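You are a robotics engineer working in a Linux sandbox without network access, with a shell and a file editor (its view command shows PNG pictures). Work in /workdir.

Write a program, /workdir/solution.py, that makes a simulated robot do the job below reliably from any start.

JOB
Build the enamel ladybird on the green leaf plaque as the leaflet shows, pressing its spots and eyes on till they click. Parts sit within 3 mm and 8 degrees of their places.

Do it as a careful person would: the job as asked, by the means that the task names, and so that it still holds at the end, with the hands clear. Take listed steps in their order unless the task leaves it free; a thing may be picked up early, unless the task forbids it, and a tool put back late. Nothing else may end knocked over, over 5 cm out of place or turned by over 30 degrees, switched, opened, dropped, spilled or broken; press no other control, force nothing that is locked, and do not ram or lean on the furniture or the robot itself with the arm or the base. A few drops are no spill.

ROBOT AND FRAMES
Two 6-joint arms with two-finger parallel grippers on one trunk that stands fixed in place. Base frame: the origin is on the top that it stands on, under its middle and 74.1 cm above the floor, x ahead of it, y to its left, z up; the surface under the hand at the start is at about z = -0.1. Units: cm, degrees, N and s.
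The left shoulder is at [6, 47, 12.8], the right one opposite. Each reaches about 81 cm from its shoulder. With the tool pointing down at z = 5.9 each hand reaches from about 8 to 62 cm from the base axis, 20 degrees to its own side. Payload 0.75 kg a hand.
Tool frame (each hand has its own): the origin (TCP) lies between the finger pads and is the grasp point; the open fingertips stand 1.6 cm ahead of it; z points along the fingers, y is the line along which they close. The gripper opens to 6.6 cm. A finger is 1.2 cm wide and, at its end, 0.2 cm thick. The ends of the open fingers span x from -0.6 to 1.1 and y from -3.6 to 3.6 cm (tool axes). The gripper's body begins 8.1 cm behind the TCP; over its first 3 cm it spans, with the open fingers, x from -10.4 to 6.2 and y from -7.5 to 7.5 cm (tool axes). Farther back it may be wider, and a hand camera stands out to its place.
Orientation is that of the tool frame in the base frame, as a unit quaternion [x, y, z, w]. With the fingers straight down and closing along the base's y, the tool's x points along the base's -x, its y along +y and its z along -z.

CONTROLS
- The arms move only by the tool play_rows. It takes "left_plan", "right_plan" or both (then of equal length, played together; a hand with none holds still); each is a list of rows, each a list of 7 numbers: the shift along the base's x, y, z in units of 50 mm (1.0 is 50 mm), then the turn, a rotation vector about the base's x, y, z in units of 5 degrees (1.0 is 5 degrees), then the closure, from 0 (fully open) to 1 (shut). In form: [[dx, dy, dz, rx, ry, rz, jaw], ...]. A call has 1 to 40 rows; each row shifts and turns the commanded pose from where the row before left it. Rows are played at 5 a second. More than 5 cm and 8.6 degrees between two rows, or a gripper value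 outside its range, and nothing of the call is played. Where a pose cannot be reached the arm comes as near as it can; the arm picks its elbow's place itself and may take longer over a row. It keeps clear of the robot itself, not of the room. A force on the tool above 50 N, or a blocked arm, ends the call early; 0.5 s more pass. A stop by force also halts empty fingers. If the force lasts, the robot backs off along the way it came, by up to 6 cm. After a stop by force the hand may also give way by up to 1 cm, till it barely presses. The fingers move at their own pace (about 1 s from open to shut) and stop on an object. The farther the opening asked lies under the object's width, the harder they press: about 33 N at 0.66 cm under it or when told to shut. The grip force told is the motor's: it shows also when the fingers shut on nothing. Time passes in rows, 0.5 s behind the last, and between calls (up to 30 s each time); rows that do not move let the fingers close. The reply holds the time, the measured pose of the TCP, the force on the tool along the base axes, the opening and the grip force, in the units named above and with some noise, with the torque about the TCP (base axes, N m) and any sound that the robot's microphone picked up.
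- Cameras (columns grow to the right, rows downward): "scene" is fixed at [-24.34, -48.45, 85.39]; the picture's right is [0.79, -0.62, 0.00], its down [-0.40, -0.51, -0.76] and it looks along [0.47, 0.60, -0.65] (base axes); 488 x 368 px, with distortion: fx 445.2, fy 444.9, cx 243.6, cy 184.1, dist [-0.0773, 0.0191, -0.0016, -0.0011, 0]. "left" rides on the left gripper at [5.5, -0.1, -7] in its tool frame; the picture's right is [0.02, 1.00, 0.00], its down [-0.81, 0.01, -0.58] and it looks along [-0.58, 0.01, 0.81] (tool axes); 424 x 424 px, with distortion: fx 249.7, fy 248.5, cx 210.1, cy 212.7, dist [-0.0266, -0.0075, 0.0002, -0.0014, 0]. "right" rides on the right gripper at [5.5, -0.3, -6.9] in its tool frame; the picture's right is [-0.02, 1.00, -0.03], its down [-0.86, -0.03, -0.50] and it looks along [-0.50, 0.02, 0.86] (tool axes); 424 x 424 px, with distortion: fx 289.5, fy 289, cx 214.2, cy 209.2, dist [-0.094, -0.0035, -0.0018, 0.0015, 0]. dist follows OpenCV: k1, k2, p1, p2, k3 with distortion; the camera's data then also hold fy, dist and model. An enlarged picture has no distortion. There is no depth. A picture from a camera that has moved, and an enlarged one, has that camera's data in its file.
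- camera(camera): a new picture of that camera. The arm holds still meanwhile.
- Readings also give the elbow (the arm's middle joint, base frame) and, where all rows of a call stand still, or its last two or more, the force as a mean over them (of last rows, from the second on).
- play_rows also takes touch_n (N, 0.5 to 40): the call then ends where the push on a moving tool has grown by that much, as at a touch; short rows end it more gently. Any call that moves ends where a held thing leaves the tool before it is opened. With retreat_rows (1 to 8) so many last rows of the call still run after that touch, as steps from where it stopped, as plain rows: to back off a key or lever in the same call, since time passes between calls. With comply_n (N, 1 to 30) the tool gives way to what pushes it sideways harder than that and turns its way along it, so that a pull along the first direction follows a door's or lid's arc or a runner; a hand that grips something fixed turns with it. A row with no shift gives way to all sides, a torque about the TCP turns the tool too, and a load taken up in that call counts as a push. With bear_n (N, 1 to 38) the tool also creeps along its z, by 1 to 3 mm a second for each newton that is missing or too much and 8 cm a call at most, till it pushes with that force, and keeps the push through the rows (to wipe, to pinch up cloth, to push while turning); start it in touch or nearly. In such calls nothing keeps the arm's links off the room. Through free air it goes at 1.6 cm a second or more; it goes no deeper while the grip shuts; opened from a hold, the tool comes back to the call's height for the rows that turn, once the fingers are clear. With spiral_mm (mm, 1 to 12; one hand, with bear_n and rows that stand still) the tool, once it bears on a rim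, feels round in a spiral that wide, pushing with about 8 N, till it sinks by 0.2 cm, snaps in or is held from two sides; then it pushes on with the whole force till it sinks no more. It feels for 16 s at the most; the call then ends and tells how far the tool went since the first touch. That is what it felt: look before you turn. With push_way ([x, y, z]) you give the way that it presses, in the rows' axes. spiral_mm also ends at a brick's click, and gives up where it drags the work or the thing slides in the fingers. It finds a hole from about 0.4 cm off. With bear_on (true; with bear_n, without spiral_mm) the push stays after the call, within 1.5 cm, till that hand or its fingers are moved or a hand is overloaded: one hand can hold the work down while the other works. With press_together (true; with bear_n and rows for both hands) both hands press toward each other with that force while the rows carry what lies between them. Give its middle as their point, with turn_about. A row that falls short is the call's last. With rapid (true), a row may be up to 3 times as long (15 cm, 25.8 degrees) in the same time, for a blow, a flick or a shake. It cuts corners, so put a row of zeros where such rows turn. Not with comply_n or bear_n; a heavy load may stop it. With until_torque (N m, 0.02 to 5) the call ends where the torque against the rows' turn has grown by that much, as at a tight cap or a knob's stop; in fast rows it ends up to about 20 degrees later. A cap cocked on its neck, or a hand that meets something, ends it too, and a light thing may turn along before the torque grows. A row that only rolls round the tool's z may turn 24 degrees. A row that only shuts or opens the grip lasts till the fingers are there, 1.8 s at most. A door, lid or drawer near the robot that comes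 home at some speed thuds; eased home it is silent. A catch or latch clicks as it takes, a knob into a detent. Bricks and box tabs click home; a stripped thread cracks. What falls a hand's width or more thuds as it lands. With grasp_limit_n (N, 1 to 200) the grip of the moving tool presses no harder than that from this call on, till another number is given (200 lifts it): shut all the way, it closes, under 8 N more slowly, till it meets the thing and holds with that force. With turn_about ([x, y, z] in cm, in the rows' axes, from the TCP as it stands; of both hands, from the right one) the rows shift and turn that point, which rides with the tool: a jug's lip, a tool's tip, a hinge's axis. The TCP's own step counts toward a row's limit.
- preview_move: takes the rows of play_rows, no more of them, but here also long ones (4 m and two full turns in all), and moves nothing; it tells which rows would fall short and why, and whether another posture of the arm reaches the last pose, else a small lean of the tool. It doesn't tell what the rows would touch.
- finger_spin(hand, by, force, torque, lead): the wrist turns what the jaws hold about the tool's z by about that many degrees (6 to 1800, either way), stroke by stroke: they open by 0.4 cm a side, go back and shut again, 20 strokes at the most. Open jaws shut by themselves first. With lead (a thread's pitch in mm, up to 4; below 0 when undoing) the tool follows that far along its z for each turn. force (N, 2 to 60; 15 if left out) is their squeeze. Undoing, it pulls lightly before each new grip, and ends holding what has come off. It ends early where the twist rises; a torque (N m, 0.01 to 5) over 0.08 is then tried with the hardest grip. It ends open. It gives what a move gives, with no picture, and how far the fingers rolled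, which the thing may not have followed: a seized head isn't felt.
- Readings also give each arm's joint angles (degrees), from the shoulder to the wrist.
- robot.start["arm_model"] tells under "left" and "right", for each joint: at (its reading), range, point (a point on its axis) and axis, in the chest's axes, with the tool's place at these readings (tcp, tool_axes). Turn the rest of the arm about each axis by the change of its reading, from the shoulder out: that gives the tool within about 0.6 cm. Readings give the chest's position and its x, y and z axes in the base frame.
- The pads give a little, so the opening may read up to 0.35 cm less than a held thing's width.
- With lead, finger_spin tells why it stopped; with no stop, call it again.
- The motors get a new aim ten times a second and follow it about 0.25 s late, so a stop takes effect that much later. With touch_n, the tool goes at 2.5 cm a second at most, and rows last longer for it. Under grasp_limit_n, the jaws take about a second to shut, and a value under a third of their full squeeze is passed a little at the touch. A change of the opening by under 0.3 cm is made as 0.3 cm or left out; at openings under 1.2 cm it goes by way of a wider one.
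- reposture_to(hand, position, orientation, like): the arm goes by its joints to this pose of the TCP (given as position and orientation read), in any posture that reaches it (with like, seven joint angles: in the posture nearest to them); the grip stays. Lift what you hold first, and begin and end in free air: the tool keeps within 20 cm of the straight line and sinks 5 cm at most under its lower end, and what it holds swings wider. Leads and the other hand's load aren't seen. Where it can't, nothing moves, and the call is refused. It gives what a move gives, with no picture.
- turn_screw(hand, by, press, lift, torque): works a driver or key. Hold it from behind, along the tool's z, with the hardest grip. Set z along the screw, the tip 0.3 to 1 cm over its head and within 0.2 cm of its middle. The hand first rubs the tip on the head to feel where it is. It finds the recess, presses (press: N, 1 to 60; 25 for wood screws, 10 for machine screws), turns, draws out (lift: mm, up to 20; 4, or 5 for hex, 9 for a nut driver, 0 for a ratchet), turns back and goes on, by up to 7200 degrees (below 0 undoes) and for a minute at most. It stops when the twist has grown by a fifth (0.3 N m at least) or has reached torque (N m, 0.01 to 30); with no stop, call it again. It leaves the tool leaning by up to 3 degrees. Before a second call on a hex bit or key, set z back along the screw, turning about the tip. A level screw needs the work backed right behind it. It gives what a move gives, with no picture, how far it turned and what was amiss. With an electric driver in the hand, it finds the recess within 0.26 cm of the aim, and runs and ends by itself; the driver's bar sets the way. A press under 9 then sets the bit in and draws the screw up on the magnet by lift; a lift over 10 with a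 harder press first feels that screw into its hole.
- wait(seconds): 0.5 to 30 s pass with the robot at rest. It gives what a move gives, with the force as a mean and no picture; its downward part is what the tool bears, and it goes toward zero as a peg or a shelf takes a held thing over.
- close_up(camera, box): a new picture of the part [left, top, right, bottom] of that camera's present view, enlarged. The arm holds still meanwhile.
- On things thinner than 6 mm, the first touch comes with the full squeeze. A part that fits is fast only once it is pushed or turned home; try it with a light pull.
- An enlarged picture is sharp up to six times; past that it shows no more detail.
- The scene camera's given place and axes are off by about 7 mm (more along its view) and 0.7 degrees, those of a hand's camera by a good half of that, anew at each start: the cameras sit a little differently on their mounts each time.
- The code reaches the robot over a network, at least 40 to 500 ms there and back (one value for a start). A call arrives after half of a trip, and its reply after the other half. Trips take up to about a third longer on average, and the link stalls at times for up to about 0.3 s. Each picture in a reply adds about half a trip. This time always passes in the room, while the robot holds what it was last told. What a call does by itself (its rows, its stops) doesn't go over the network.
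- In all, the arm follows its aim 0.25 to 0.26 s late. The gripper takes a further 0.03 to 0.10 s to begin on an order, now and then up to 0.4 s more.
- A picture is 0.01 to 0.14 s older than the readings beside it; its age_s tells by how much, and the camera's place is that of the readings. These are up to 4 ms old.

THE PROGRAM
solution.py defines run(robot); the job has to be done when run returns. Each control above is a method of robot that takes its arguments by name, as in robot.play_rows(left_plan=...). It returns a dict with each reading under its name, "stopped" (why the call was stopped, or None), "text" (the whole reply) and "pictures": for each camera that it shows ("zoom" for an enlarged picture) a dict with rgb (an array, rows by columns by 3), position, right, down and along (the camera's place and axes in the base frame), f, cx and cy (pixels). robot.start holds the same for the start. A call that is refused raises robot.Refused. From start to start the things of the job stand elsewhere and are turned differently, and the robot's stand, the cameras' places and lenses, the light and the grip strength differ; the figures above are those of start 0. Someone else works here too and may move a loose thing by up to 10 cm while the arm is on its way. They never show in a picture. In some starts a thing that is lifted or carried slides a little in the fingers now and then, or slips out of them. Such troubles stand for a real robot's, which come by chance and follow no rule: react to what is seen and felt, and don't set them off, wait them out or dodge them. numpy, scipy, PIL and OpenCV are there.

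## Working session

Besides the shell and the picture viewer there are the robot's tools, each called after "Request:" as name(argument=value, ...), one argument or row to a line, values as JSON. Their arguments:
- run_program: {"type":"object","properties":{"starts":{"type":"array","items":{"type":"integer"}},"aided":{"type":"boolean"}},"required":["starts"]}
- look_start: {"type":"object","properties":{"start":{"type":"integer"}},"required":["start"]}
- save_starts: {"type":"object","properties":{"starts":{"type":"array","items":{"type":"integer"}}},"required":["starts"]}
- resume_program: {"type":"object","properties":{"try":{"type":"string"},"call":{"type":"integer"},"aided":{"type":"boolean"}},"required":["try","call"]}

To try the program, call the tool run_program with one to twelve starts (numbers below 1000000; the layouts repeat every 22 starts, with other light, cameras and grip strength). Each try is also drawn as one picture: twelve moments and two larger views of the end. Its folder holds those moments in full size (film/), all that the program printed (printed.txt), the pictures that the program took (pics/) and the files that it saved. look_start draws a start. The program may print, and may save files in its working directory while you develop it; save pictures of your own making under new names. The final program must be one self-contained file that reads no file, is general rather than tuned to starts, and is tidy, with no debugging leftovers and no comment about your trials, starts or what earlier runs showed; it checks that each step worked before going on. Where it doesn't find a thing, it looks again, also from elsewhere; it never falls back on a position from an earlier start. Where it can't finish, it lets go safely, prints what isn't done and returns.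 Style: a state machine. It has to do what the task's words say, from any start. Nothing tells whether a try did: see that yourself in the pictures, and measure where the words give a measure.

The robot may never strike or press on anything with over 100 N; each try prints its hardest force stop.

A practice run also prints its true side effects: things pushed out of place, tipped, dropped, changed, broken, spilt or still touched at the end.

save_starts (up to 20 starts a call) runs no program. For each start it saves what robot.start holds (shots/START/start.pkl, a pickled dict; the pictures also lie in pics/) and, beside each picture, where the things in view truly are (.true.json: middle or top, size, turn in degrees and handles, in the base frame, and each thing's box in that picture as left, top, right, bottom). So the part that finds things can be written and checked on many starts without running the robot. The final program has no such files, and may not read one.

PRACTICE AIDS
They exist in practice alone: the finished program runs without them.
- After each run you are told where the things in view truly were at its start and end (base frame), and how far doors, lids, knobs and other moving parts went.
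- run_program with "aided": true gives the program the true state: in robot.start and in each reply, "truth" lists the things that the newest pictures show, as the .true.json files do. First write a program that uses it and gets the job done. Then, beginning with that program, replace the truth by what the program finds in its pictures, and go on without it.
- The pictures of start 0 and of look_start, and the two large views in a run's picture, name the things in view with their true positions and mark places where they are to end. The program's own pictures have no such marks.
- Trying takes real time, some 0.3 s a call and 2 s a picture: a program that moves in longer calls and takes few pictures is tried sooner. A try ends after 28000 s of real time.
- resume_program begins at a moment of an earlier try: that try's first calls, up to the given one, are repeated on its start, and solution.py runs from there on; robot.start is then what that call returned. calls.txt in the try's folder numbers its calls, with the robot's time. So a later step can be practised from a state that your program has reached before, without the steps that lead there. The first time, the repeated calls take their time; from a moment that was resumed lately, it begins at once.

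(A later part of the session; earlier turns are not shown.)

```bash
cd /workdir && cat src/60_finding.py
```

```text
# ---------------------------------------------------------------- finding parts

CELLS = 5       # per cm, in a picture's plan view
WAYS = 24       # directions of an edge's normal


def silhouette(solids, picture, placed):
    mask = np.zeros(picture.rgb.shape[:2], np.uint8)
    for solid in solids:
        pixels = picture.project(apply(placed, solid.points)).clip(-9000, 9000)
        cv2.fillConvexPoly(mask, cv2.convexHull(np.round(pixels * 8).astype(np.int32)), 1, shift=3)
    return mask


class PlanView:
    """A picture's edges as seen from above, sorted by their direction."""

    def __init__(self, picture, z, middle, half):
        self.z, self.corner = z, np.asarray(middle)[:2] - half
        count = int(2 * half * CELLS)
        self.xy = np.dstack(np.mgrid[:count, :count]) / CELLS + self.corner
        toward = picture.camera[:2, 3] - self.xy
        (low, _), (high, self.shown) = (self._edges(picture, height) for height in (z, z + 1))
        self.shown &= norm(toward) < 1.35 * (picture.camera[2, 3] - z)
        self.answers = []
        for k, normal in enumerate(circle(0, 0, 1, WAYS)):
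            k %= WAYS // 2
            answer = np.maximum(high[k], low[k] * (toward @ normal > 0))
            self.answers.append(np.pad(cv2.blur(cv2.dilate(answer, np.ones((2, 2))), (2, 2), anchor=(0, 0)), 8 * CELLS))

    def _edges(self, picture, z):
        pixels = picture.project(apply(inv(picture.camera), np.dstack([self.xy, np.full(self.xy.shape[:2], z)])))
        fingers = cv2.dilate(silhouette(picture.fingers[0], picture, picture.fingers[1]), np.ones((17, 17)))
        shown = picture.shows(pixels) & (picture.sample(pixels.clip(-9, 999), fingers) == 0)
        fine = picture.f / (picture.camera[2, 3] - z) / CELLS
        tone = picture.sample(pixels.clip(-9, 999), cv2.GaussianBlur(picture.tone, (0, 0), 0.3 * fine))
        gx, gy = cv2.Sobel(tone, -1, 0, 1) / 4, cv2.Sobel(tone, -1, 1, 0) / 4
        xx, yy, xy = (gx * gx).sum(2), (gy * gy).sum(2), (gx * gy).sum(2)
        whole = xx + yy + 1e-3
        strength = whole / (whole + 400) * shown
        return [((c * c * xx + s * s * yy + 2 * c * s * xy) / whole) ** 4 * strength
                for c, s in circle(0, 0, 1, WAYS)[:WAYS // 2].astype(np.float32)], shown

    def matches(self, kind, size, least=0.55):
        """Poses where the kind's outline lies on edges, the best first."""
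        yaws = [0] if kind.round else np.arange(0, 360, 7.5)
        every = 1 + len(kind.rim) // 60
        best, best_yaw = np.zeros((2, *self.shown.shape), np.float32)
        count = len(best)
        for yaw in yaws:
            turn = rot((0, 0, yaw))[:2, :2]
            cells = np.round((kind.rim[::every] - kind.middle[:2]) @ turn.T * size * CELLS).astype(int) + 8 * CELLS
            ways = np.round(np.arctan2(*(kind.normals[::every] @ turn.T).T[::-1]) / 2 / np.pi * WAYS).astype(int)
            score = sum(self.answers[k][i:i + count, j:j + count] for k, (i, j) in zip(ways, cells)) / len(cells)
            best_yaw[score > best] = yaw
            best = np.maximum(best, score)
        peaks = np.argwhere((best >= cv2.dilate(best, np.ones((7, 7)))) & (best > least) & self.shown)
        return [(best[i, j], flat(*self.xy[i, j], self.z, best_yaw[i, j]) @ pose(-size * kind.middle * [1, 1, 0]))
                for i, j in sorted(peaks, key=lambda peak: -best[tuple(peak)])]


def fit_part(kind, size, pictures, guess, things=(), fallen=False, slack=0.0, blur=0.25):
    """Fits a part among things that may hide it; its height and tilt too, if it has fallen on them."""
    spread = np.array((1, 1, 1, 20, 20, 20) if fallen else
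                      (1, 1, 0.03, 0, 0, 0 if kind.round and tilt_of(guess) < 20 else 10))
    freedoms, middle = np.eye(6)[spread > 0], pose(kind.middle * size)
    views = [inv(picture.camera) for picture in pictures]
    near = [solid for solid in things if solid.distance((guess @ middle)[None, :3, 3])[0] < kind.radius + 2]

    def where(x):
        return moved(guess @ middle, x @ freedoms) @ inv(middle)

    fit = Fit(kind.solids, pictures, lambda x: views @ where(x) @ scaling(size), spread[spread > 0],
              [[picture.fingers] + [(near, view, -0.1)] * bool(near) for picture, view in zip(pictures, views)],
              slack, blur)
    fit.pose = where(fit.x)
    return fit


def turned(kind, size, where, turn):
    """A part's pose, turned about its middle and its own axes."""
    return where @ pose(kind.middle * size, turn) @ pose(-kind.middle * size)


def fit_either_way(kind, size, picture, guess, slack=0.0):
    """Fits a part that lies flat; of a leg or a feeler, it also finds which end has the hole."""
    return max((fit_part(kind, size, [picture], turned(kind, size, guess, (0, 0, half)), slack=slack)
                for half in (0, 180)[:1 + kind.limb]), key=lambda fit: fit.support)


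def has_colour(kind, picture, placed, cast):
    """Whether the picture has the kind's colour there; cast is the table's colour to that camera."""
    mask = silhouette(kind.solids, picture, placed)
    free = silhouette(picture.fingers[0], picture, picture.fingers[1]) == 0
    away = cv2.distanceTransform(1 - mask, cv2.DIST_L2, 3) * placed[2, 3] / picture.f
    around = picture.rgb[free & (away > 0.3) & (away < 1.2)] + 10.0
    inside = picture.rgb[free & (cv2.erode(mask, np.ones((3, 3))) > 0)] + 10.0
    if min(len(around), len(inside)) < 5:
        return False
    dark, light = np.percentile(inside.max(1), (15, 80)) / np.percentile(around.max(1), 70)
    red, green, blue = np.log(inside / cast).T
    redness, yellowness = np.median(red - green), np.median((red + green) / 2 - blue)
    grey = abs(redness) < 0.15 and yellowness < 0.12
    return {"red": redness > 0.3, "gold": yellowness > 0.12 and -0.05 < redness < 0.4,
            "black": grey and (dark < 0.75 or kind is HEAD), "white": grey and light > 0.9}[kind.colour]


class Part:
    """A loose part, and how well it matched."""

    def __init__(self, kind, where, size, score):
        self.kind, self.pose, self.size, self.score = kind, where, size, score

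    @property
    def placed(self):
        return self.pose @ scaling(self.size)

    @property
    def middle(self):
        return apply(self.placed, self.kind.middle)

    @property
    def solids(self):
        return [solid.at(self.placed) for solid in self.kind.solids]

    def overlaps(self, solids):
        core = level(self.kind.rim - 0.25 * self.kind.normals, 0.5)
        return clearance(solids, apply(self.placed, np.vstack([core, self.kind.middle]))) < 0

    def clashes(self, other):
        return (norm(other.middle - self.middle) < other.kind.radius + self.kind.radius
                and (self.overlaps(other.solids) or other.overlaps(self.solids)))


def find_parts(picture, kinds, size, z, middle, cast):
    """What looks like parts of these kinds, lying flat on the level z around a point; the best first."""
    view, parts = PlanView(picture, z, middle, 18), []
    for kind in kinds:
        for score, guess in view.matches(kind, size)[:24]:
            if has_colour(kind, picture, inv(picture.camera) @ guess @ scaling(size), cast):
                fit = fit_either_way(kind, size, picture, guess)
                if score + fit.support > 1.33:
                    parts.append(Part(kind, fit.pose, size, score + fit.support))
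    return sorted(parts, key=lambda part: 0.2 * part.kind.round - part.score)


def suspects(picture, kind, size, table, middle, cast, known):
    """Rough matches, at any height, that might be a fallen part and are none of the known ones."""
    matches = [match for height in (0, 1.4, 2.8)
               for match in PlanView(picture, table + height, middle, 14).matches(kind, size, 0.3)[:30]]
    back, found = inv(picture.camera), []
    for score, guess in sorted(matches, key=lambda match: -match[0]):
        part = Part(kind, guess, size, score)
        ray = apply(back, part.middle)
        if all(norm(np.cross(apply(back, other.middle), ray)) > 0.9 * norm(ray) for other in known + found) \
                and has_colour(kind, picture, back @ part.placed, cast):
            found.append(part)
    return found


def fit_fallen(suspect, eye, pictures, table, things):
    """Fits a part that may lie anyhow, somewhere on the line from the eye through the suspect."""
    kind, size, ray = suspect.kind, suspect.size, suspect.middle - eye

    def best(guesses, blur):
        return max((fit_part(kind, size, pictures, guess, things, True, blur=blur) for guess in guesses),
                   key=lambda fit: fit.support * min(fit.count, 150))

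    fit = best([pose(ray / ray[2] * (table + height - suspect.pose[2, 3])) @ suspect.pose
                for height in (0, 0.9, 1.7, 2.5, 3.3, 4.2)], 0.5)
    if kind.round:
        turns = [np.eye(3), rot((0, 180, 0))] + [rot((0, 0, yaw)) @ rot((0, 90, 0)) for yaw in range(0, 360, 45)]
    else:
        turns = [rot((0, 0, yaw)) @ rot((roll, 0, 0)) for yaw in (0, 180) for roll in (0, 25, -25, 80, -80)]
    fit = best([turned(kind, size, fit.pose, turn) for turn in turns], 0.3)
    fit = best([fit.pose], 0.15)
    return Part(kind, fit.pose, size, fit.support)
```

```bash
cd /workdir && cat src/70_bench.py
```

```text
# ---------------------------------------------------------------- the bench and the ways to move on it

CARRY = 7.5         # height of the fingertips over the table between places
ROOMY = 1.4         # how much wider than a part the fingers open to take it
LET_GO = 0.7        # and to let it go


class Hindered(Exception):
    """An arm cannot get where it has to."""


class Grip:
    """The hand's pose on a part, what the pads span there, and how much that is disliked.

    The fingers may come down askew, and turn the part as they shut.
    """

    def __init__(self, where, width, dislike, spare=ROOMY, skew=0):
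        self.pose, self.width, self.dislike, self.skew = where, width, dislike, skew
        self.opening = min(width + spare, FULL_OPENING)

    def on(self, where):
        return moved(where @ self.pose, np.array([0, 0, 0, 0, 0, self.skew]))


class Bench:
    """What is known of the table and the things on it."""

    def __init__(self, robot):
        self.left, self.right = self.arms = [Arm(robot, "left"), Arm(robot, "right")]
        self.table, self.size, self.plaque = 0.0, 1.0, None
        self.loose, self.seated, self.casts = [], [], {}
        self.clutter = np.empty((0, 2))     # where something unknown has borne a part
        self.barred = []                    # poses that a hand did not get down to
        self.fixed = [lathe(0, 0, [(5.8, -2), (5.8, 7)], 12), lathe(0, 0, [(3.5, 0), (3.5, 90)], 12)]
        for arm in self.arms:
            x, y, _ = arm.chain.shoulder
            self.fixed += [prism(box(x - 20, x + 9.9, y - 10.4, y + 10.4), -2, 1.0),
                           lathe(x, y, [(8, 0), (8, 7), (5.5, 9), (5.5, 17)], 12)]

    @property
    def placed(self):
        """Takes the plaque's own frame into the base frame."""
        return self.plaque @ scaling(self.size)

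    @property
    def built(self):
        return PLAQUE + [solid for seat in self.seated for solid in seat.solids]

    def sized(self, t):
        """A pose from the kit's drawings, at this kit's size."""
        return pose(t[:3, 3] * self.size, t[:3, :3])

    def things(self, but=None):
        """All solids on the table, in the base frame."""
        return ([solid.at(self.placed) for solid in self.built] + self.fixed
                + [solid for part in self.loose if part is not but for solid in part.solids])

    def count(self, kind):
        return sum(part.kind is kind for part in self.loose)

    def on_plaque(self, part):
        rim = apply(inv(self.placed) @ part.placed, level(part.kind.rim, 0.5))
        return PLAQUE[0].distance(level(rim[:, :2], 0.5)).min() < -0.3

    def misfit(self, seat, where):
        """How far a part in this pose is from its seat; eight degrees count as 0.3 cm."""
        kind, off = seat.kind, inv(self.plaque @ self.sized(seat.pose)) @ where
        angle = tilt_of(off) / 2 if kind.round else norm(rotvec(off[:3, :3]))
        return max(norm(apply(off, self.size * kind.middle) - self.size * kind.middle), 0.3 * angle / 8)

    def room(self, hand):
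        return clearance(self.fixed, apply(hand, np.vstack([GRIPPER, (0, 3.6, 0), (0, -3.6, 0)])))

    def travel(self, arm, target):
        """Takes the hand through free air, drawn in where something is in the way; it stops if it loses a part."""
        for other in self.arms:
            if other is not arm and abs(other.hand[1, 3] - other.chain.shoulder[1]) > 8 \
                    and (abs(target[1, 3] - arm.chain.shoulder[1]) > 8 or target[1, 3] * other.hand[1, 3] > 0):
                self.park(other)
        goal, needed = arm.chain.solve(target), min(3, self.room(arm.hand), self.room(target)) - 0.3
        holding = arm.holding
        for ways in () if goal is None else ((0, 0.35, 0.7, 1), (0.7, 1), (1,)):
            self.rise(arm)
            options = []
            for drawn_in in ways:
                route = arm.chain.route(arm.joints, goal, drawn_in)
                options.append((min(self.room(arm.chain.forward(joints)) for joints in route), drawn_in, route))
                if options[-1][0] > needed:
                    break
            if arm.swing(max(options)[2]) or (holding and arm.has_lost()):
                return
        raise Hindered(f"the {arm.side} hand does not get to {target[:3, 3].round()}")

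    def rise(self, arm):
        if arm.hand[2, 3] < self.table + CARRY - 1:
            arm.lift(self.table + CARRY - arm.hand[2, 3])

    def park(self, arm):
        self.travel(arm, flat(28, 0.95 * arm.chain.shoulder[1], 22, 0))

    def hover(self, hand):
        return raised(hand, self.table + CARRY - hand[2, 3])

    def view(self, point, distance, radius, aside=(0, 0)):
        """A picture of what lies round a point, from about above it or that far aside; None if no camera gets there."""
        options = []
        for arm in (arm for arm in self.arms if not arm.holding):
            for yaw, lean in itertools.product(range(-180, 180, 30), (15, 0, -15, -30)):
                hand = viewpoint(arm, point, distance, rot((0, 0, yaw)) @ rot((0, lean, 0)))
                joints = arm.chain.solve(hand)
                if joints is not None and abs(joints[3]) < 60 and self.room(hand) > 3.5:
                    off = norm((hand @ arm.mount)[:2, 3] - point[:2] - aside) / distance
                    options.append((max(off, 0.2) + abs(joints - arm.joints).max() / 900
                                    + abs(arm.chain.stretch(hand) - 42) / 100, len(options), arm, hand))
        if not options:
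            return None
        *_, arm, hand = min(options)
        self.travel(arm, hand)
        if arm.jaw:
            arm.open_to(FULL_OPENING)
        return arm.look(level(circle(*point[:2], radius), point[2]), 1.0)

    def scan(self, point, kinds, aside=(0, 0)):
        """Looks at a patch of the table, and notes the parts on it that stand a closer look."""
        picture = self.view(np.append(point[:2], self.table), 36, 13.5, aside)
        for part in find_parts(picture, kinds, self.size, self.table, point, self.casts[picture.side]) if picture else ():
            if self.on_plaque(part) or clearance(self.fixed, part.middle[None]) < 0 or any(map(part.clashes, self.loose)):
                continue
            close = self.view(part.middle, 24, part.kind.radius + 1.5, (-10, 0))
            fit = close and fit_either_way(part.kind, self.size, close, part.pose, 0.8)
            if fit and fit.support > 0.6:
                self.loose.append(Part(part.kind, fit.pose, self.size, fit.support))

    def find_fallen(self, point, kind, aside=(0, 0)):
        """Looks round a point for a part not yet noted, which may lie anyhow and on anything."""
        picture = self.view(np.append(point[:2], self.table + 1), 32, 11, aside)
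        known = self.loose + [Part(kind, self.plaque @ self.sized(seat.pose), self.size, 1)
                              for seat in self.seated if seat.kind is kind]
        for suspect in suspects(picture, kind, self.size, self.table, point,
                                self.casts[picture.side], known)[:3] if picture else ():
            views = [self.view(suspect.middle, 24, kind.radius + 1.8, side) for side in circle(0, 0, 13, 3)]
            part = fit_fallen(suspect, picture.camera[:3, 3], [view for view in views if view] or [picture],
                              self.table, self.things())
            if part.score > 0.6 and all(norm(part.middle - other.middle) > 0.6 for other in known):
                return part
        return None

    def strain(self, arm, hand, opening, things):
        """How awkward it is to grip or let go in this pose; infinite where it cannot be done."""
        fingers, gripper = apply(hand, finger_points(opening)), apply(hand, GRIPPER)
        stretch = arm.chain.stretch(hand)
        if stretch > FULL_STRETCH or any(norm(gap(hand, other) / [1, 1, 1, 20, 20, 20]) < 1 for other in self.barred):
            return np.inf
        tips = clearance(things, fingers, 0.5)
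        body = min(clearance(self.fixed + things, gripper, 3), gripper[:, 2].min() - self.table,
                   clearance(self.fixed, apply(self.hover(hand), GRIPPER), 3)) if tips > 0.1 else 0
        joints = arm.chain.solve(hand) if body > 0.8 else None
        if joints is None or arm.chain.solve(self.hover(hand)) is None:
            return np.inf
        return (0.4 * max(stretch - 52, 0) + 0.15 * max(24 - stretch, 0) + 0.06 * tilt_of(hand)
                + 0.05 * max(35 - joints[4], 0) + 0.2 * max(abs(joints[5]) - 158, 0) + 3 - body + 6 * (0.5 - tips))

    def fitting(self, seat, grip):
        """The easiest way to bring a part so gripped to its seat: (strain, its pose on the plaque)."""
        things = [solid.at(self.placed) for other in self.seated if other.kind.round for solid in other.solids]
        ways = []
        for turn in range(0, 360, 30 if seat.kind.round else 360):
            where = self.sized(seat.pose) @ flat(0, 0, 0, turn)
            hand = self.plaque @ where @ grip.pose
            ways.append((self.strain(self.left, hand, grip.width + LET_GO, things)
                         + abs(wrap(yaw_of(hand) + 30)) / 400, where))
        return min(ways, key=lambda way: way[0])

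    def grips(self, seat):
        """The grips with which a part can be brought to this seat, the easiest first."""
        kind, grips = seat.kind, []
        x, y, yaw, width = kind.pinches[0]
        for lean, turn in itertools.product((0, 12, -12, 24, -24), range(0, 360, 30 if kind.round else 180)):
            pads = self.sized(flat(x, y, kind.tip_height, yaw + turn)) @ pose((0, 0, 0.25 + 0.004 * abs(lean)), (0, lean, 0))
            grip = Grip(pads @ pose((0, 0, -0.25)), width * self.size, 1.0 * (kind.limb and turn > 0))
            if turn == 0 or not kind.round:
                strain = self.fitting(seat, grip)[0]
            grip.dislike += strain
            grips += [grip] * bool(strain < np.inf)
        return sorted(grips, key=lambda grip: grip.dislike)

    def rough_grips(self, part):
        """Grips good enough to fetch a part from an awkward place, whichever way it lies."""
        kind, pinches = part.kind, []
        for x, y, yaw, width in kind.pinches:
            middle = self.sized(flat(x, y, 0.5, yaw))
            if kind.round:
                middle = middle @ flat(0, 0, 0, np.degrees(np.arctan2(part.pose[2, 1], part.pose[2, 0])))
            else:
                pinches.append((middle @ pose(turn=(90, 0, 0)), kind.height))
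            pinches += [(middle @ flat(0, 0, 0, turn), width) for turn in range(0, 180, 30 if kind.round else 180)]
        for (middle, width), half, lean, spare, skew in itertools.product(
                pinches, (0, 180), (0, 18, -18, 38, -38), (ROOMY, 0.7), (0, 25, -25) if kind.limb else (0,)):
            up = (part.pose @ middle @ flat(0, 0, 0, half))[2, :3]
            if abs(up[1]) < 0.6 and (spare == ROOMY or not skew):
                lean += np.degrees(np.arctan2(up[0], up[2]))
                hand = part.pose @ middle @ flat(0, 0, 0, half) @ pose(turn=(0, lean, 0)) @ pose((0, 0, -0.2))
                low = apply(hand, finger_points(width * self.size + spare))[:, 2].min() - self.table
                for lift in (lift for lift in (0, 0.2, 0.4) if low + lift > 0.15):
                    where = inv(part.pose) @ raised(hand, lift)
                    yield Grip(where, width * self.size, 2 + 6 * lift + 2 * (spare < ROOMY) + abs(skew) / 25
                               + norm(middle[:3, 3] - self.size * kind.middle) / 2 + max(tilt_of(where) - 40, 0) / 6,
                               spare, skew)

    def takings(self, arms, parts, grips):
        """The ways to take one of these parts: (strain, arm, part, grip), the easiest first."""
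        ways = []
        for part in parts:
            things = [solid for solid in self.things(part) if solid.distance(part.middle[None])[0] < 18]
            ways += [(grip.dislike + self.strain(arm, grip.on(part.pose), grip.opening, things)
                      + 0.5 * (arm is self.right), arm, part, grip) for grip in grips(part) for arm in arms]
        for strain, arm, part, grip in sorted(ways, key=lambda way: way[0]):
            if strain < np.inf and arm.reaches(grip.on(part.pose), self.hover(grip.on(part.pose))):
                yield strain, arm, part, grip

    def lying(self, part, grip):
        """How a part so gripped is laid on the table: as near upright as the hand can lean."""
        axis = np.cross(grip.pose[:3, 2], (0, 0, 1))
        lowest = np.vstack([self.size * part.kind.points, apply(grip.pose, finger_points(grip.opening))])
        for steepest in (48, 45, 42, 39):
            where = pose(turn=axis / (norm(axis) + 1e-9) * max(tilt_of(grip.pose) - steepest, 0))
            where = where @ pose(-self.size * part.kind.middle)
            where = raised(where, self.table - apply(where, lowest)[:, 2].min())
            if apply(where @ grip.pose, GRIPPER)[:, 2].min() > self.table + 0.9:
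                break
        return where

    def free_place(self, arm, part, grip, grips):
        """The hand's pose for laying a part where the left arm can take it with one of the grips; or None."""
        kind, things, lying = part.kind, self.things(part), self.lying(part, grip)
        low = [solid for solid in things if solid.points[:, 2].min() < self.table + 0.5]
        spots = sorted(itertools.product(np.arange(12, 48, 2.0), np.arange(-8, 44, 2.0)),
                       key=lambda xy: max(abs(norm(xy - each.chain.shoulder[:2]) - 36) for each in (arm, self.left)))
        best, enough = (np.inf, None), 0.3
        for (x, y), turn in itertools.product(spots, (0, -30, 30, -60, 60, -90, 90, -135, 135, 180)):
            yaw = turn - yaw_of(lying @ grip.pose)
            hand = flat(x, y, 0, yaw) @ lying @ grip.pose
            upright = flat(x, y, self.table, 0 if kind.round else yaw) @ pose(-self.size * kind.middle * [1, 1, 0])
            rim = apply(upright @ scaling(self.size), level(kind.rim[::3], 0.6))
            if arm.chain.stretch(hand) > FULL_STRETCH or clearance(low, rim, 2.2) < 2.2 \
                    or (norm(self.clutter[:, None] - rim[:, :2]) < 3).any():
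                continue
            strain = self.strain(arm, hand, grip.opening, things) / 2
            if strain < best[0]:
                strain += min((self.strain(self.left, other.on(upright), other.opening, []) + other.dislike
                               - grips[0].dislike for other in grips[:6]), default=0)
                best = min(best, (strain, hand), key=lambda way: way[0])
            enough += 0.01
            if best[0] < enough:
                break
        return best[1]
```

```bash
cd /workdir && cat src/80_job.py
```

```text
# ---------------------------------------------------------------- the job

SNAP_TRAVEL = 0.13      # how far a spot or an eye sinks as it clicks
HARDEST_PRESS = 44


class Job:
    """The state machine: each state is a method that returns the next one."""

    def __init__(self, robot):
        self.robot, self.bench = robot, Bench(robot)
        self.calibration = Calibration(self.bench.arms)
        self.todo = [seat for step in STEPS for seat in step]
        self.tries, self.doubts = collections.Counter(), []
        self.arm = self.bench.left          # the arm at work, with its part and its grip on that
        self.part = self.grip = None
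        self.gripped = self.held = None     # the part's pose in the hand: as it was gripped, and as last seen
        self.taken = self.aside = None      # the hand's poses where it took the part, and where it is to lay it

    def run(self):
        state = self.prepare
        while state:
            try:
                state = state()
            except (Hindered, self.robot.Refused) as trouble:
                print("Trouble:", trouble)
                state = self.after_trouble(state)

    def after_trouble(self, state):
        if state in (self.give_up, self.finish):
            return self.finish if state == self.give_up else self.report
        if self.tried("trouble", 3):
            return self.give_up
        if self.part is None:
            return state
        return self.slipped if self.arm.holding else self.choose

    @property
    def seat(self):
        return self.todo[0] if self.todo else None

    @property
    def missing(self):
        return [kind for kind in KINDS if self.bench.count(kind) < sum(seat.kind is kind for seat in self.todo)]

    def tried(self, what, most):
        """Counts a try at the present seat, and tells whether there have been too many."""
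        self.tries[what, self.seat] += 1
        return self.tries[what, self.seat] > most

    # ---- getting ready

    def prepare(self):
        """Clears the view, and finds each hand's fingers in its own camera."""
        for arm in self.bench.arms:
            self.bench.park(arm)
            pictures = []
            for opening in (3.5, 1.5, FULL_OPENING):
                arm.open_to(opening)
                reach = opening / 2 + 1.3
                pictures.append(arm.look(apply(arm.hand, level(box(-1.5, 1.5, -reach, reach), 1))))
            fit = sight_fingers(pictures, arm.mount)
            if fit.support > 0.45:
                self.calibration.add_fingers(arm, fit)
        return self.find_plaque

    def find_plaque(self):
        bench, arm = self.bench, self.bench.left
        for x, y, yaw in ((28, 17, 0), (24, 30, -30), (30, 45, 0), (18, 8, -30), (34, 22, -60)):
            bench.travel(arm, flat(x, y, 28, yaw))
            picture = arm.look()
            fit = search_plaque(picture, PLAQUE, bench.table, bench.size)
            if fit:
                self.calibration.begin(picture.camera @ fit.placed)
                self.calibration.add_plaque(arm, picture, fit)
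                return self.calibrate
        return self.give_up

    def calibrate(self):
        """Looks at the plaque from many postures, to learn where the hands truly are."""
        bench, calibration, views = self.bench, self.calibration, 0
        for arm, count in ((bench.left, 10), (bench.right, 7)):
            for k, joints in enumerate(varied_postures(arm, calibration.plaque[:3, 3], count)):
                bench.travel(arm, arm.chain.forward(joints))
                placed = calibration.plaque @ scaling(calibration.size)
                picture = arm.look(apply(placed, PLAQUE[0].points), 1.3 if k < 2 else 1.0)
                fit = sight(PLAQUE, picture, inv(picture.camera) @ placed, (3, 3, 3, 4, 4, 4), [picture.fingers],
                            5 if k < 3 else 2, 0.6)
                fit = sight(PLAQUE, picture, fit.placed, (3, 3, 3, 6, 6, 6), [picture.fingers], 0, 0.2)
                views += 1
                if fit.support > 0.6:
                    calibration.add_plaque(arm, picture, fit)
        if calibration.agreeing < views - 1 and not self.tried("calibrate", 2):
            return self.find_plaque
        bench.table, bench.size, bench.plaque = calibration.table, calibration.size, calibration.plaque
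        return self.survey

    def survey(self):
        """Finds the leaflets, to keep clear of them, and then the parts."""
        bench, pictures = self.bench, []
        for arm, ys in ((bench.right, (-8, -18, -30, -42, -52)), (bench.left, (42, 30, 20, 10))):
            for y in ys:
                bench.travel(arm, flat(34 - abs(y - arm.chain.shoulder[1]) / 4, y, 25, 0))
                pictures.append(arm.look())
            bench.casts[arm.side] = np.median([p.rgb[:160:4, ::4] + 10.0 for p in pictures[-4:]], (0, 1, 2))
        bench.fixed += boards(pictures, bench.table)
        for y, x in itertools.product((52, 34, 16, -2, -20), (16, 35, 54)):
            bench.scan(np.array([x, y]), KINDS)
        return self.search if self.missing else self.choose

    # ---- fetching a part

    def choose(self):
        """Settles which part goes on next, and whether it has to be laid somewhere easier first."""
        if not self.todo:
            return self.finish
        if self.tried("choose", 20):
            return self.give_up
        bench, seat = self.bench, self.seat
        wanted = sum(other.kind is seat.kind for other in self.todo)
        parts = sorted((part for part in bench.loose if part.kind is seat.kind), key=lambda part: -part.score)
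        parts = [part for part in parts if bench.on_plaque(part)] or parts[:wanted]
        grips = bench.grips(seat)
        if not grips:
            return self.follow_plaque
        way, self.aside = next(bench.takings([bench.left], parts, lambda part: grips), None), None
        if way is None or way[0] > 1.5 * grips[0].dislike + (9 if self.tries["relay", seat] else 1.2):
            level_grips = [Grip(grip.pose, grip.width, 0) for grip in grips]
            for relay in itertools.chain(itertools.islice(bench.takings(bench.arms, parts, lambda part: level_grips), 4),
                                         itertools.islice(bench.takings(bench.arms, parts, bench.rough_grips), 12)):
                self.aside = bench.free_place(*relay[1:], grips)
                if self.aside is not None:
                    way = relay
                    break
        if way is None:
            return self.search
        _, self.arm, self.part, self.grip = way
        return self.pick

    def search(self):
        """Looks the table over again, from other places, for the parts that are missing."""
        if self.tried("search", 3):
            return self.give_up
        bench, kinds = self.bench, self.missing or [self.seat.kind]
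        shift = (-9, 0, 6)[self.tries["search", self.seat] - 1]
        bench.loose = [part for part in bench.loose if self.missing or part.kind not in kinds]
        for y, x in itertools.product((-2, 16, 34, 52, -20), (35, 16, 54)):
            if self.missing:
                bench.scan(np.array([x, y]) + shift, kinds, (-8, shift))
        return self.choose

    def _sight_loose(self, slack):
        """Looks at the part from where the hand is; tells how far off it lay, infinite if it is gone."""
        part, arm = self.part, self.arm
        picture = arm.look(apply(part.placed, part.kind.points), 1.2 + (0.8 + 2 * slack) / np.ptp(part.kind.rim))
        fit = fit_part(part.kind, part.size, [picture], part.pose, self.bench.things(part), slack=slack, blur=0.15)
        if fit.support < 0.5:
            return np.inf
        before, part.pose = part.middle, fit.pose
        return norm(part.middle - before)

    def _spans(self):
        """Whether the fingers stand as far apart as the part is wide."""
        return self.arm.holding and -0.5 < self.arm.opening - self.grip.width < 0.2

    def pick(self):
        bench, arm, part, grip = self.bench, self.arm, self.part, self.grip
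        bench.travel(arm, bench.hover(grip.on(part.pose)))
        arm.open_to(grip.opening)
        off = self._sight_loose(1.0)
        if off > 0.6:
            return self.relocate if off == np.inf else self.choose
        for height in (2.8, 2.0):
            arm.slide(raised(grip.on(part.pose), height), 0.7 if height > 2 else 0.2)
        if self._sight_loose(0.4) > 0.6:
            return self.relocate
        arm.lower(np.zeros(3), grip.on(part.pose)[:3, 3], 1.0, 0.12)
        arm.ease()
        if self._sight_loose(0.3) > 0.4:
            return self.relocate
        self.taken = grip.on(part.pose)
        miss = gap(self.taken, arm.hand)[:3]
        if miss[2] < 0.2:
            arm.open_to(0)
        if not self._spans():
            bench.barred.append(self.taken)
            arm.open_to(grip.opening)
            return self.relocate
        miss[2] = gap(self.taken, arm.hand)[2]
        self.held = self.gripped = pose(-arm.hand[:3, :3].T @ miss * [1, 0, 1]) @ inv(grip.pose)
        bench.loose.remove(part)
        bench.rise(arm)
        if not arm.holding:
            return self.lost
        return self.fit if self.aside is None else self.lay_aside

    def _sight_held(self):
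        """Finds how the part sits in the fingers; tells whether it still sits well."""
        arm, part = self.arm, self.part
        if not self._spans():
            return False
        part.pose = arm.hand @ self.held
        picture = arm.look(apply(part.placed, part.kind.points), 1.15 + 1.2 / np.ptp(part.kind.rim))
        pads = self.grip.pose @ pose((0, 0, 0.3))

        def fitted(spread, slack):
            fit = Fit(part.kind.solids, [picture], lambda x: [inv(arm.mount) @ held(x) @ scaling(part.size)],
                      (*spread, 0.01 if part.kind.round else 0.3), [[picture.fingers]], slack, 0.06 + slack / 5)
            return fit.support, held(fit.x)

        def held(x):
            return self.gripped @ pads @ pose(x[:3], x[3:]) @ inv(pads)

        support, self.held = fitted((0.3, 0.03, 0.03, 0.3, 0.5), 0.3)
        slid_support, slid = fitted((0.6, 0.05, 0.6, 1, 10), 1.2)
        if slid_support > support + 0.1:
            support, self.held, self.gripped = slid_support, slid, slid
        return support > 0.5 and tilt_of(self.grip.pose @ self.held) < 10

    def relocate(self):
        """The part is not as it was thought to lie: looks round that place."""
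        bench, part = self.bench, self.part
        known = bench.count(part.kind)
        bench.loose = [other for other in bench.loose if norm(other.middle - part.middle) > 6]
        bench.rise(self.arm)
        bench.scan(part.middle, KINDS)
        return self.choose if bench.count(part.kind) >= known else self.find_fallen

    def slipped(self):
        """The part has left the fingers, or sits so badly in them that it has to be taken anew."""
        if self.arm.has_lost():
            return self.lost
        self._find_room()
        return self.lay_aside

    def _find_room(self):
        place = self.bench.free_place(self.arm, self.part, self.grip, self.bench.grips(self.seat))
        self.aside = self.taken if place is None else place

    def lost(self):
        """The part has left the fingers about here."""
        self.part.pose = self.arm.hand @ self.held
        self.bench.rise(self.arm)
        return self.find_fallen

    def find_fallen(self):
        """Looks for the part, lying anyhow, in widening rings round where it was last."""
        bench, kind, middle = self.bench, self.part.kind, self.part.middle[:2]
        for shift, aside in [((0, 0), (0, 0)), ((0, 0), (-9, 9)), *((shift, (0, 0)) for shift in circle(0, 0, 13, 6))]:
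            part = bench.find_fallen(middle + shift, kind, aside)
            if part:
                self.part = part
                if bench.misfit(self.seat, part.pose) < 0.3:
                    return self.press_top if kind.round and not self.arm.clicked else self.tick_off
                bench.loose.append(part)
                break
        return self.choose

    def _set_aside(self):
        """Lowers the part at the place aside; tells how far above the table something bore it."""
        bench, arm = self.bench, self.arm
        bench.travel(arm, bench.hover(self.aside))
        for height in (2.5, 1.5):
            if arm.holding:
                arm.slide(raised(self.aside, height), 0.7 if height > 2 else 0.2)
        points = np.vstack([apply(self.held, bench.size * self.part.kind.points), finger_points(self.grip.opening)])
        return arm.set_down(apply(arm.hand, points)[:, 2].min() - bench.table) if arm.holding else 0

    def lay_aside(self):
        bench, arm, part = self.bench, self.arm, self.part
        height = self._set_aside()
        if not arm.holding:
            return self.lost
        part.pose = arm.hand @ self.held
        if height > 0.6 and not self.tried("clutter", 2):
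            bench.clutter = np.vstack([bench.clutter, part.middle[:2]])
            bench.rise(arm)
            return self.slipped
        arm.open_to(self.grip.opening)
        bench.rise(arm)
        self.tries["relay", self.seat] += 1
        if tilt_of(part.pose) > 12:
            return self.find_fallen
        part.pose, part.score = flat(*part.pose[:2, 3], bench.table, yaw_of(part.pose)), 1.0
        bench.loose.append(part)
        return self.choose

    # ---- building

    def _sight_plaque(self):
        """Finds the plaque anew around the seat, as the hand's camera now has it."""
        bench, arm, seat = self.bench, self.arm, self.seat
        around = np.vstack([hole + level(circle(0, 0, 3.5, 8), 0) for hole in seat.kind.holes])
        picture = arm.look(apply(bench.placed @ seat.pose, around))
        screens = [picture.fingers]
        if arm.holding:
            screens.append((seat.kind.solids, inv(arm.mount) @ self.held @ scaling(bench.size), 0.08))
        pivot = pose(apply(seat.pose, seat.kind.holes.mean(0)) * bench.size)

        def where(x):
            return raised(bench.plaque, bench.table - bench.plaque[2, 3]) @ pivot @ flat(*x) @ inv(pivot)

        fit = Fit(bench.built, [picture], lambda x: [inv(picture.camera) @ where(x) @ scaling(bench.size)],
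                  (0.3, 0.3, 0.04, 0.5), [screens], 0.5, 0.12)
        if fit.support > 0.5:
            bench.plaque = where(fit.x)
        return fit.support > 0.5

    def follow_plaque(self):
        """The plaque is not where it was: looks for it with a free hand's camera."""
        bench = self.bench
        if self.tried("plaque", 4):
            return self.give_up
        for shift in ((0, 0, 0), (0, 8, 0), (0, -8, 0), (-8, 0, 0), (8, 0, 0)):
            picture = bench.view(bench.plaque[:3, 3] + shift, 42, 24)
            fit = picture and search_plaque(picture, bench.built, bench.table, bench.size)
            if fit:
                found = picture.camera @ fit.placed
                bench.plaque = flat(*found[:2, 3], bench.table, yaw_of(found))
                break
        return self.fit if self.arm.holding else self.choose

    def fit(self):
        """Brings the part's holes over their pins and lowers it on them."""
        bench, arm, seat, kind = self.bench, self.arm, self.seat, self.seat.kind
        strain, where = bench.fitting(seat, self.grip)
        if strain == np.inf:
            return self.slipped
        pin, holes = seat.pin * bench.size, kind.holes.mean(0) * bench.size
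        bench.travel(arm, bench.hover(bench.plaque @ where @ self.grip.pose))
        for heights in ((1.6, 0.9, 0.75, 0.6), ()):
            if not self._sight_held():
                return self.slipped
            if not self._sight_plaque():
                return self.follow_plaque
            for height in heights:
                target = raised(bench.plaque @ where @ inv(self.held), pin + height)
                if height > 0.8 or abs(gap(arm.hand, target)[3:]).max() > 0.6:
                    arm.slide(target, 0.5 if height > 1 else 0.15)
        things = [solid.at(bench.placed) for solid in bench.built]
        tips = apply(bench.plaque @ where @ inv(self.held), finger_points(self.grip.width))
        short = SNAP_TRAVEL * kind.round
        while clearance(things, tips + [0, 0, short]) < 0.03 and short < pin / 2:
            short += 0.03
        point, goal = apply(self.held, holes), apply(bench.plaque @ where, holes) + [0, 0, short]
        arm.clicked = False
        for angle in (2, 3.5, 0):
            height = short + arm.lower(point, goal, pin - short)
            binds = angle and not kind.round and short + 0.18 < height < pin - 0.25
            if binds:
                arm.wiggle(point, angle if len(kind.holes) == 1 else angle / 2)
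            arm.ease()
            if not binds:
                break
        if height > pin - 0.25 or not arm.holding:
            bench.rise(arm)
            return self.fit if arm.holding and not self.tried("fit", 1) else self.slipped
        return self.press if kind.round else self.release

    def _press_on(self, travel):
        """Bears down harder and harder till there is a click, or the hand has sunk that far."""
        arm, z = self.arm, self.arm.hand[2, 3]
        for force in range(8, HARDEST_PRESS + 1, 4):
            if arm.clicked or z - arm.hand[2, 3] > travel or norm(arm.force) > 44 or not arm.push(force):
                break
        arm.push(0)
        return arm.clicked

    def press(self):
        """Presses a spot or an eye on with the fingers that hold it."""
        self._press_on(0.4)
        return self.release

    def press_top(self):
        """Presses it again with the tips of the shut fingers, which cannot slide past it."""
        bench, arm, seat = self.bench, self.arm, self.seat
        if self.tried("press", 3):
            self.doubts.append(f"no click was heard from a {seat.kind.name}")
            return self.tick_off
        hand = bench.plaque @ bench.fitting(seat, self.grip)[1] @ self.grip.pose
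        edge = np.array([-0.4 * np.clip(6 * hand[2, 0], -1, 1), 0, 0])
        top = apply(bench.placed @ seat.pose, (0, 0, seat.kind.height))
        hand = pose(top, hand[:3, :3]) @ pose(-edge)
        bench.travel(arm, bench.hover(hand))
        arm.open_to(0)
        arm.slide(raised(hand, 1.5), 0.3)
        arm.lower(edge, top, 0.6, 0.1)
        arm.ease()
        self._press_on(0.5)
        bench.rise(arm)
        return self.check

    def release(self):
        self.arm.open_to(self.grip.width + LET_GO)
        self.bench.rise(self.arm)
        return self.check

    def check(self):
        """Looks whether the part sits in its place."""
        bench, arm, seat = self.bench, self.arm, self.seat
        arm.open_to(FULL_OPENING)
        bench.seated.append(seat)
        self._sight_plaque()
        bench.seated.remove(seat)
        picture = arm.look(apply(bench.placed @ seat.pose, seat.kind.points), 1.4)
        placed = inv(picture.camera) @ bench.placed
        fit = sight(seat.kind.solids, picture, placed @ seat.pose, (0.05, 0.05, 0.5, 3, 3, 3),
                    [picture.fingers, (bench.built, placed, -0.02)], 0.5, 0.2)
        self.part.pose = bench.plaque @ bench.sized(seat.pose)
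        seen = picture.camera @ fit.placed @ scaling(1 / bench.size)
        sunk = min(apply(inv(self.part.pose) @ seen, seat.kind.middle)[2] - seat.kind.middle[2], 0)
        if fit.support < 0.55 or bench.misfit(seat, raised(seen, -sunk)) > 0.27:
            return self.find_fallen
        return self.press_top if seat.kind.round and not arm.clicked else self.tick_off

    def tick_off(self):
        self.bench.seated.append(self.todo.pop(0))
        return self.choose

    # ---- ending

    def give_up(self):
        """Lays down what is still in the fingers."""
        if self.arm.holding:
            self._find_room()
            self._set_aside()
            self.arm.open_to(self.grip.opening)
        return self.finish

    def finish(self):
        for arm in self.bench.arms:
            self.bench.park(arm)
        return self.report

    def report(self):
        for name, count in collections.Counter(seat.kind.name for seat in self.todo).items():
            print(f"Not done: {count} x {name} still to be fitted.")
        for doubt in self.doubts:
            print(f"Not sure: {doubt}.")


def run(robot):
    Job(robot).run()
```

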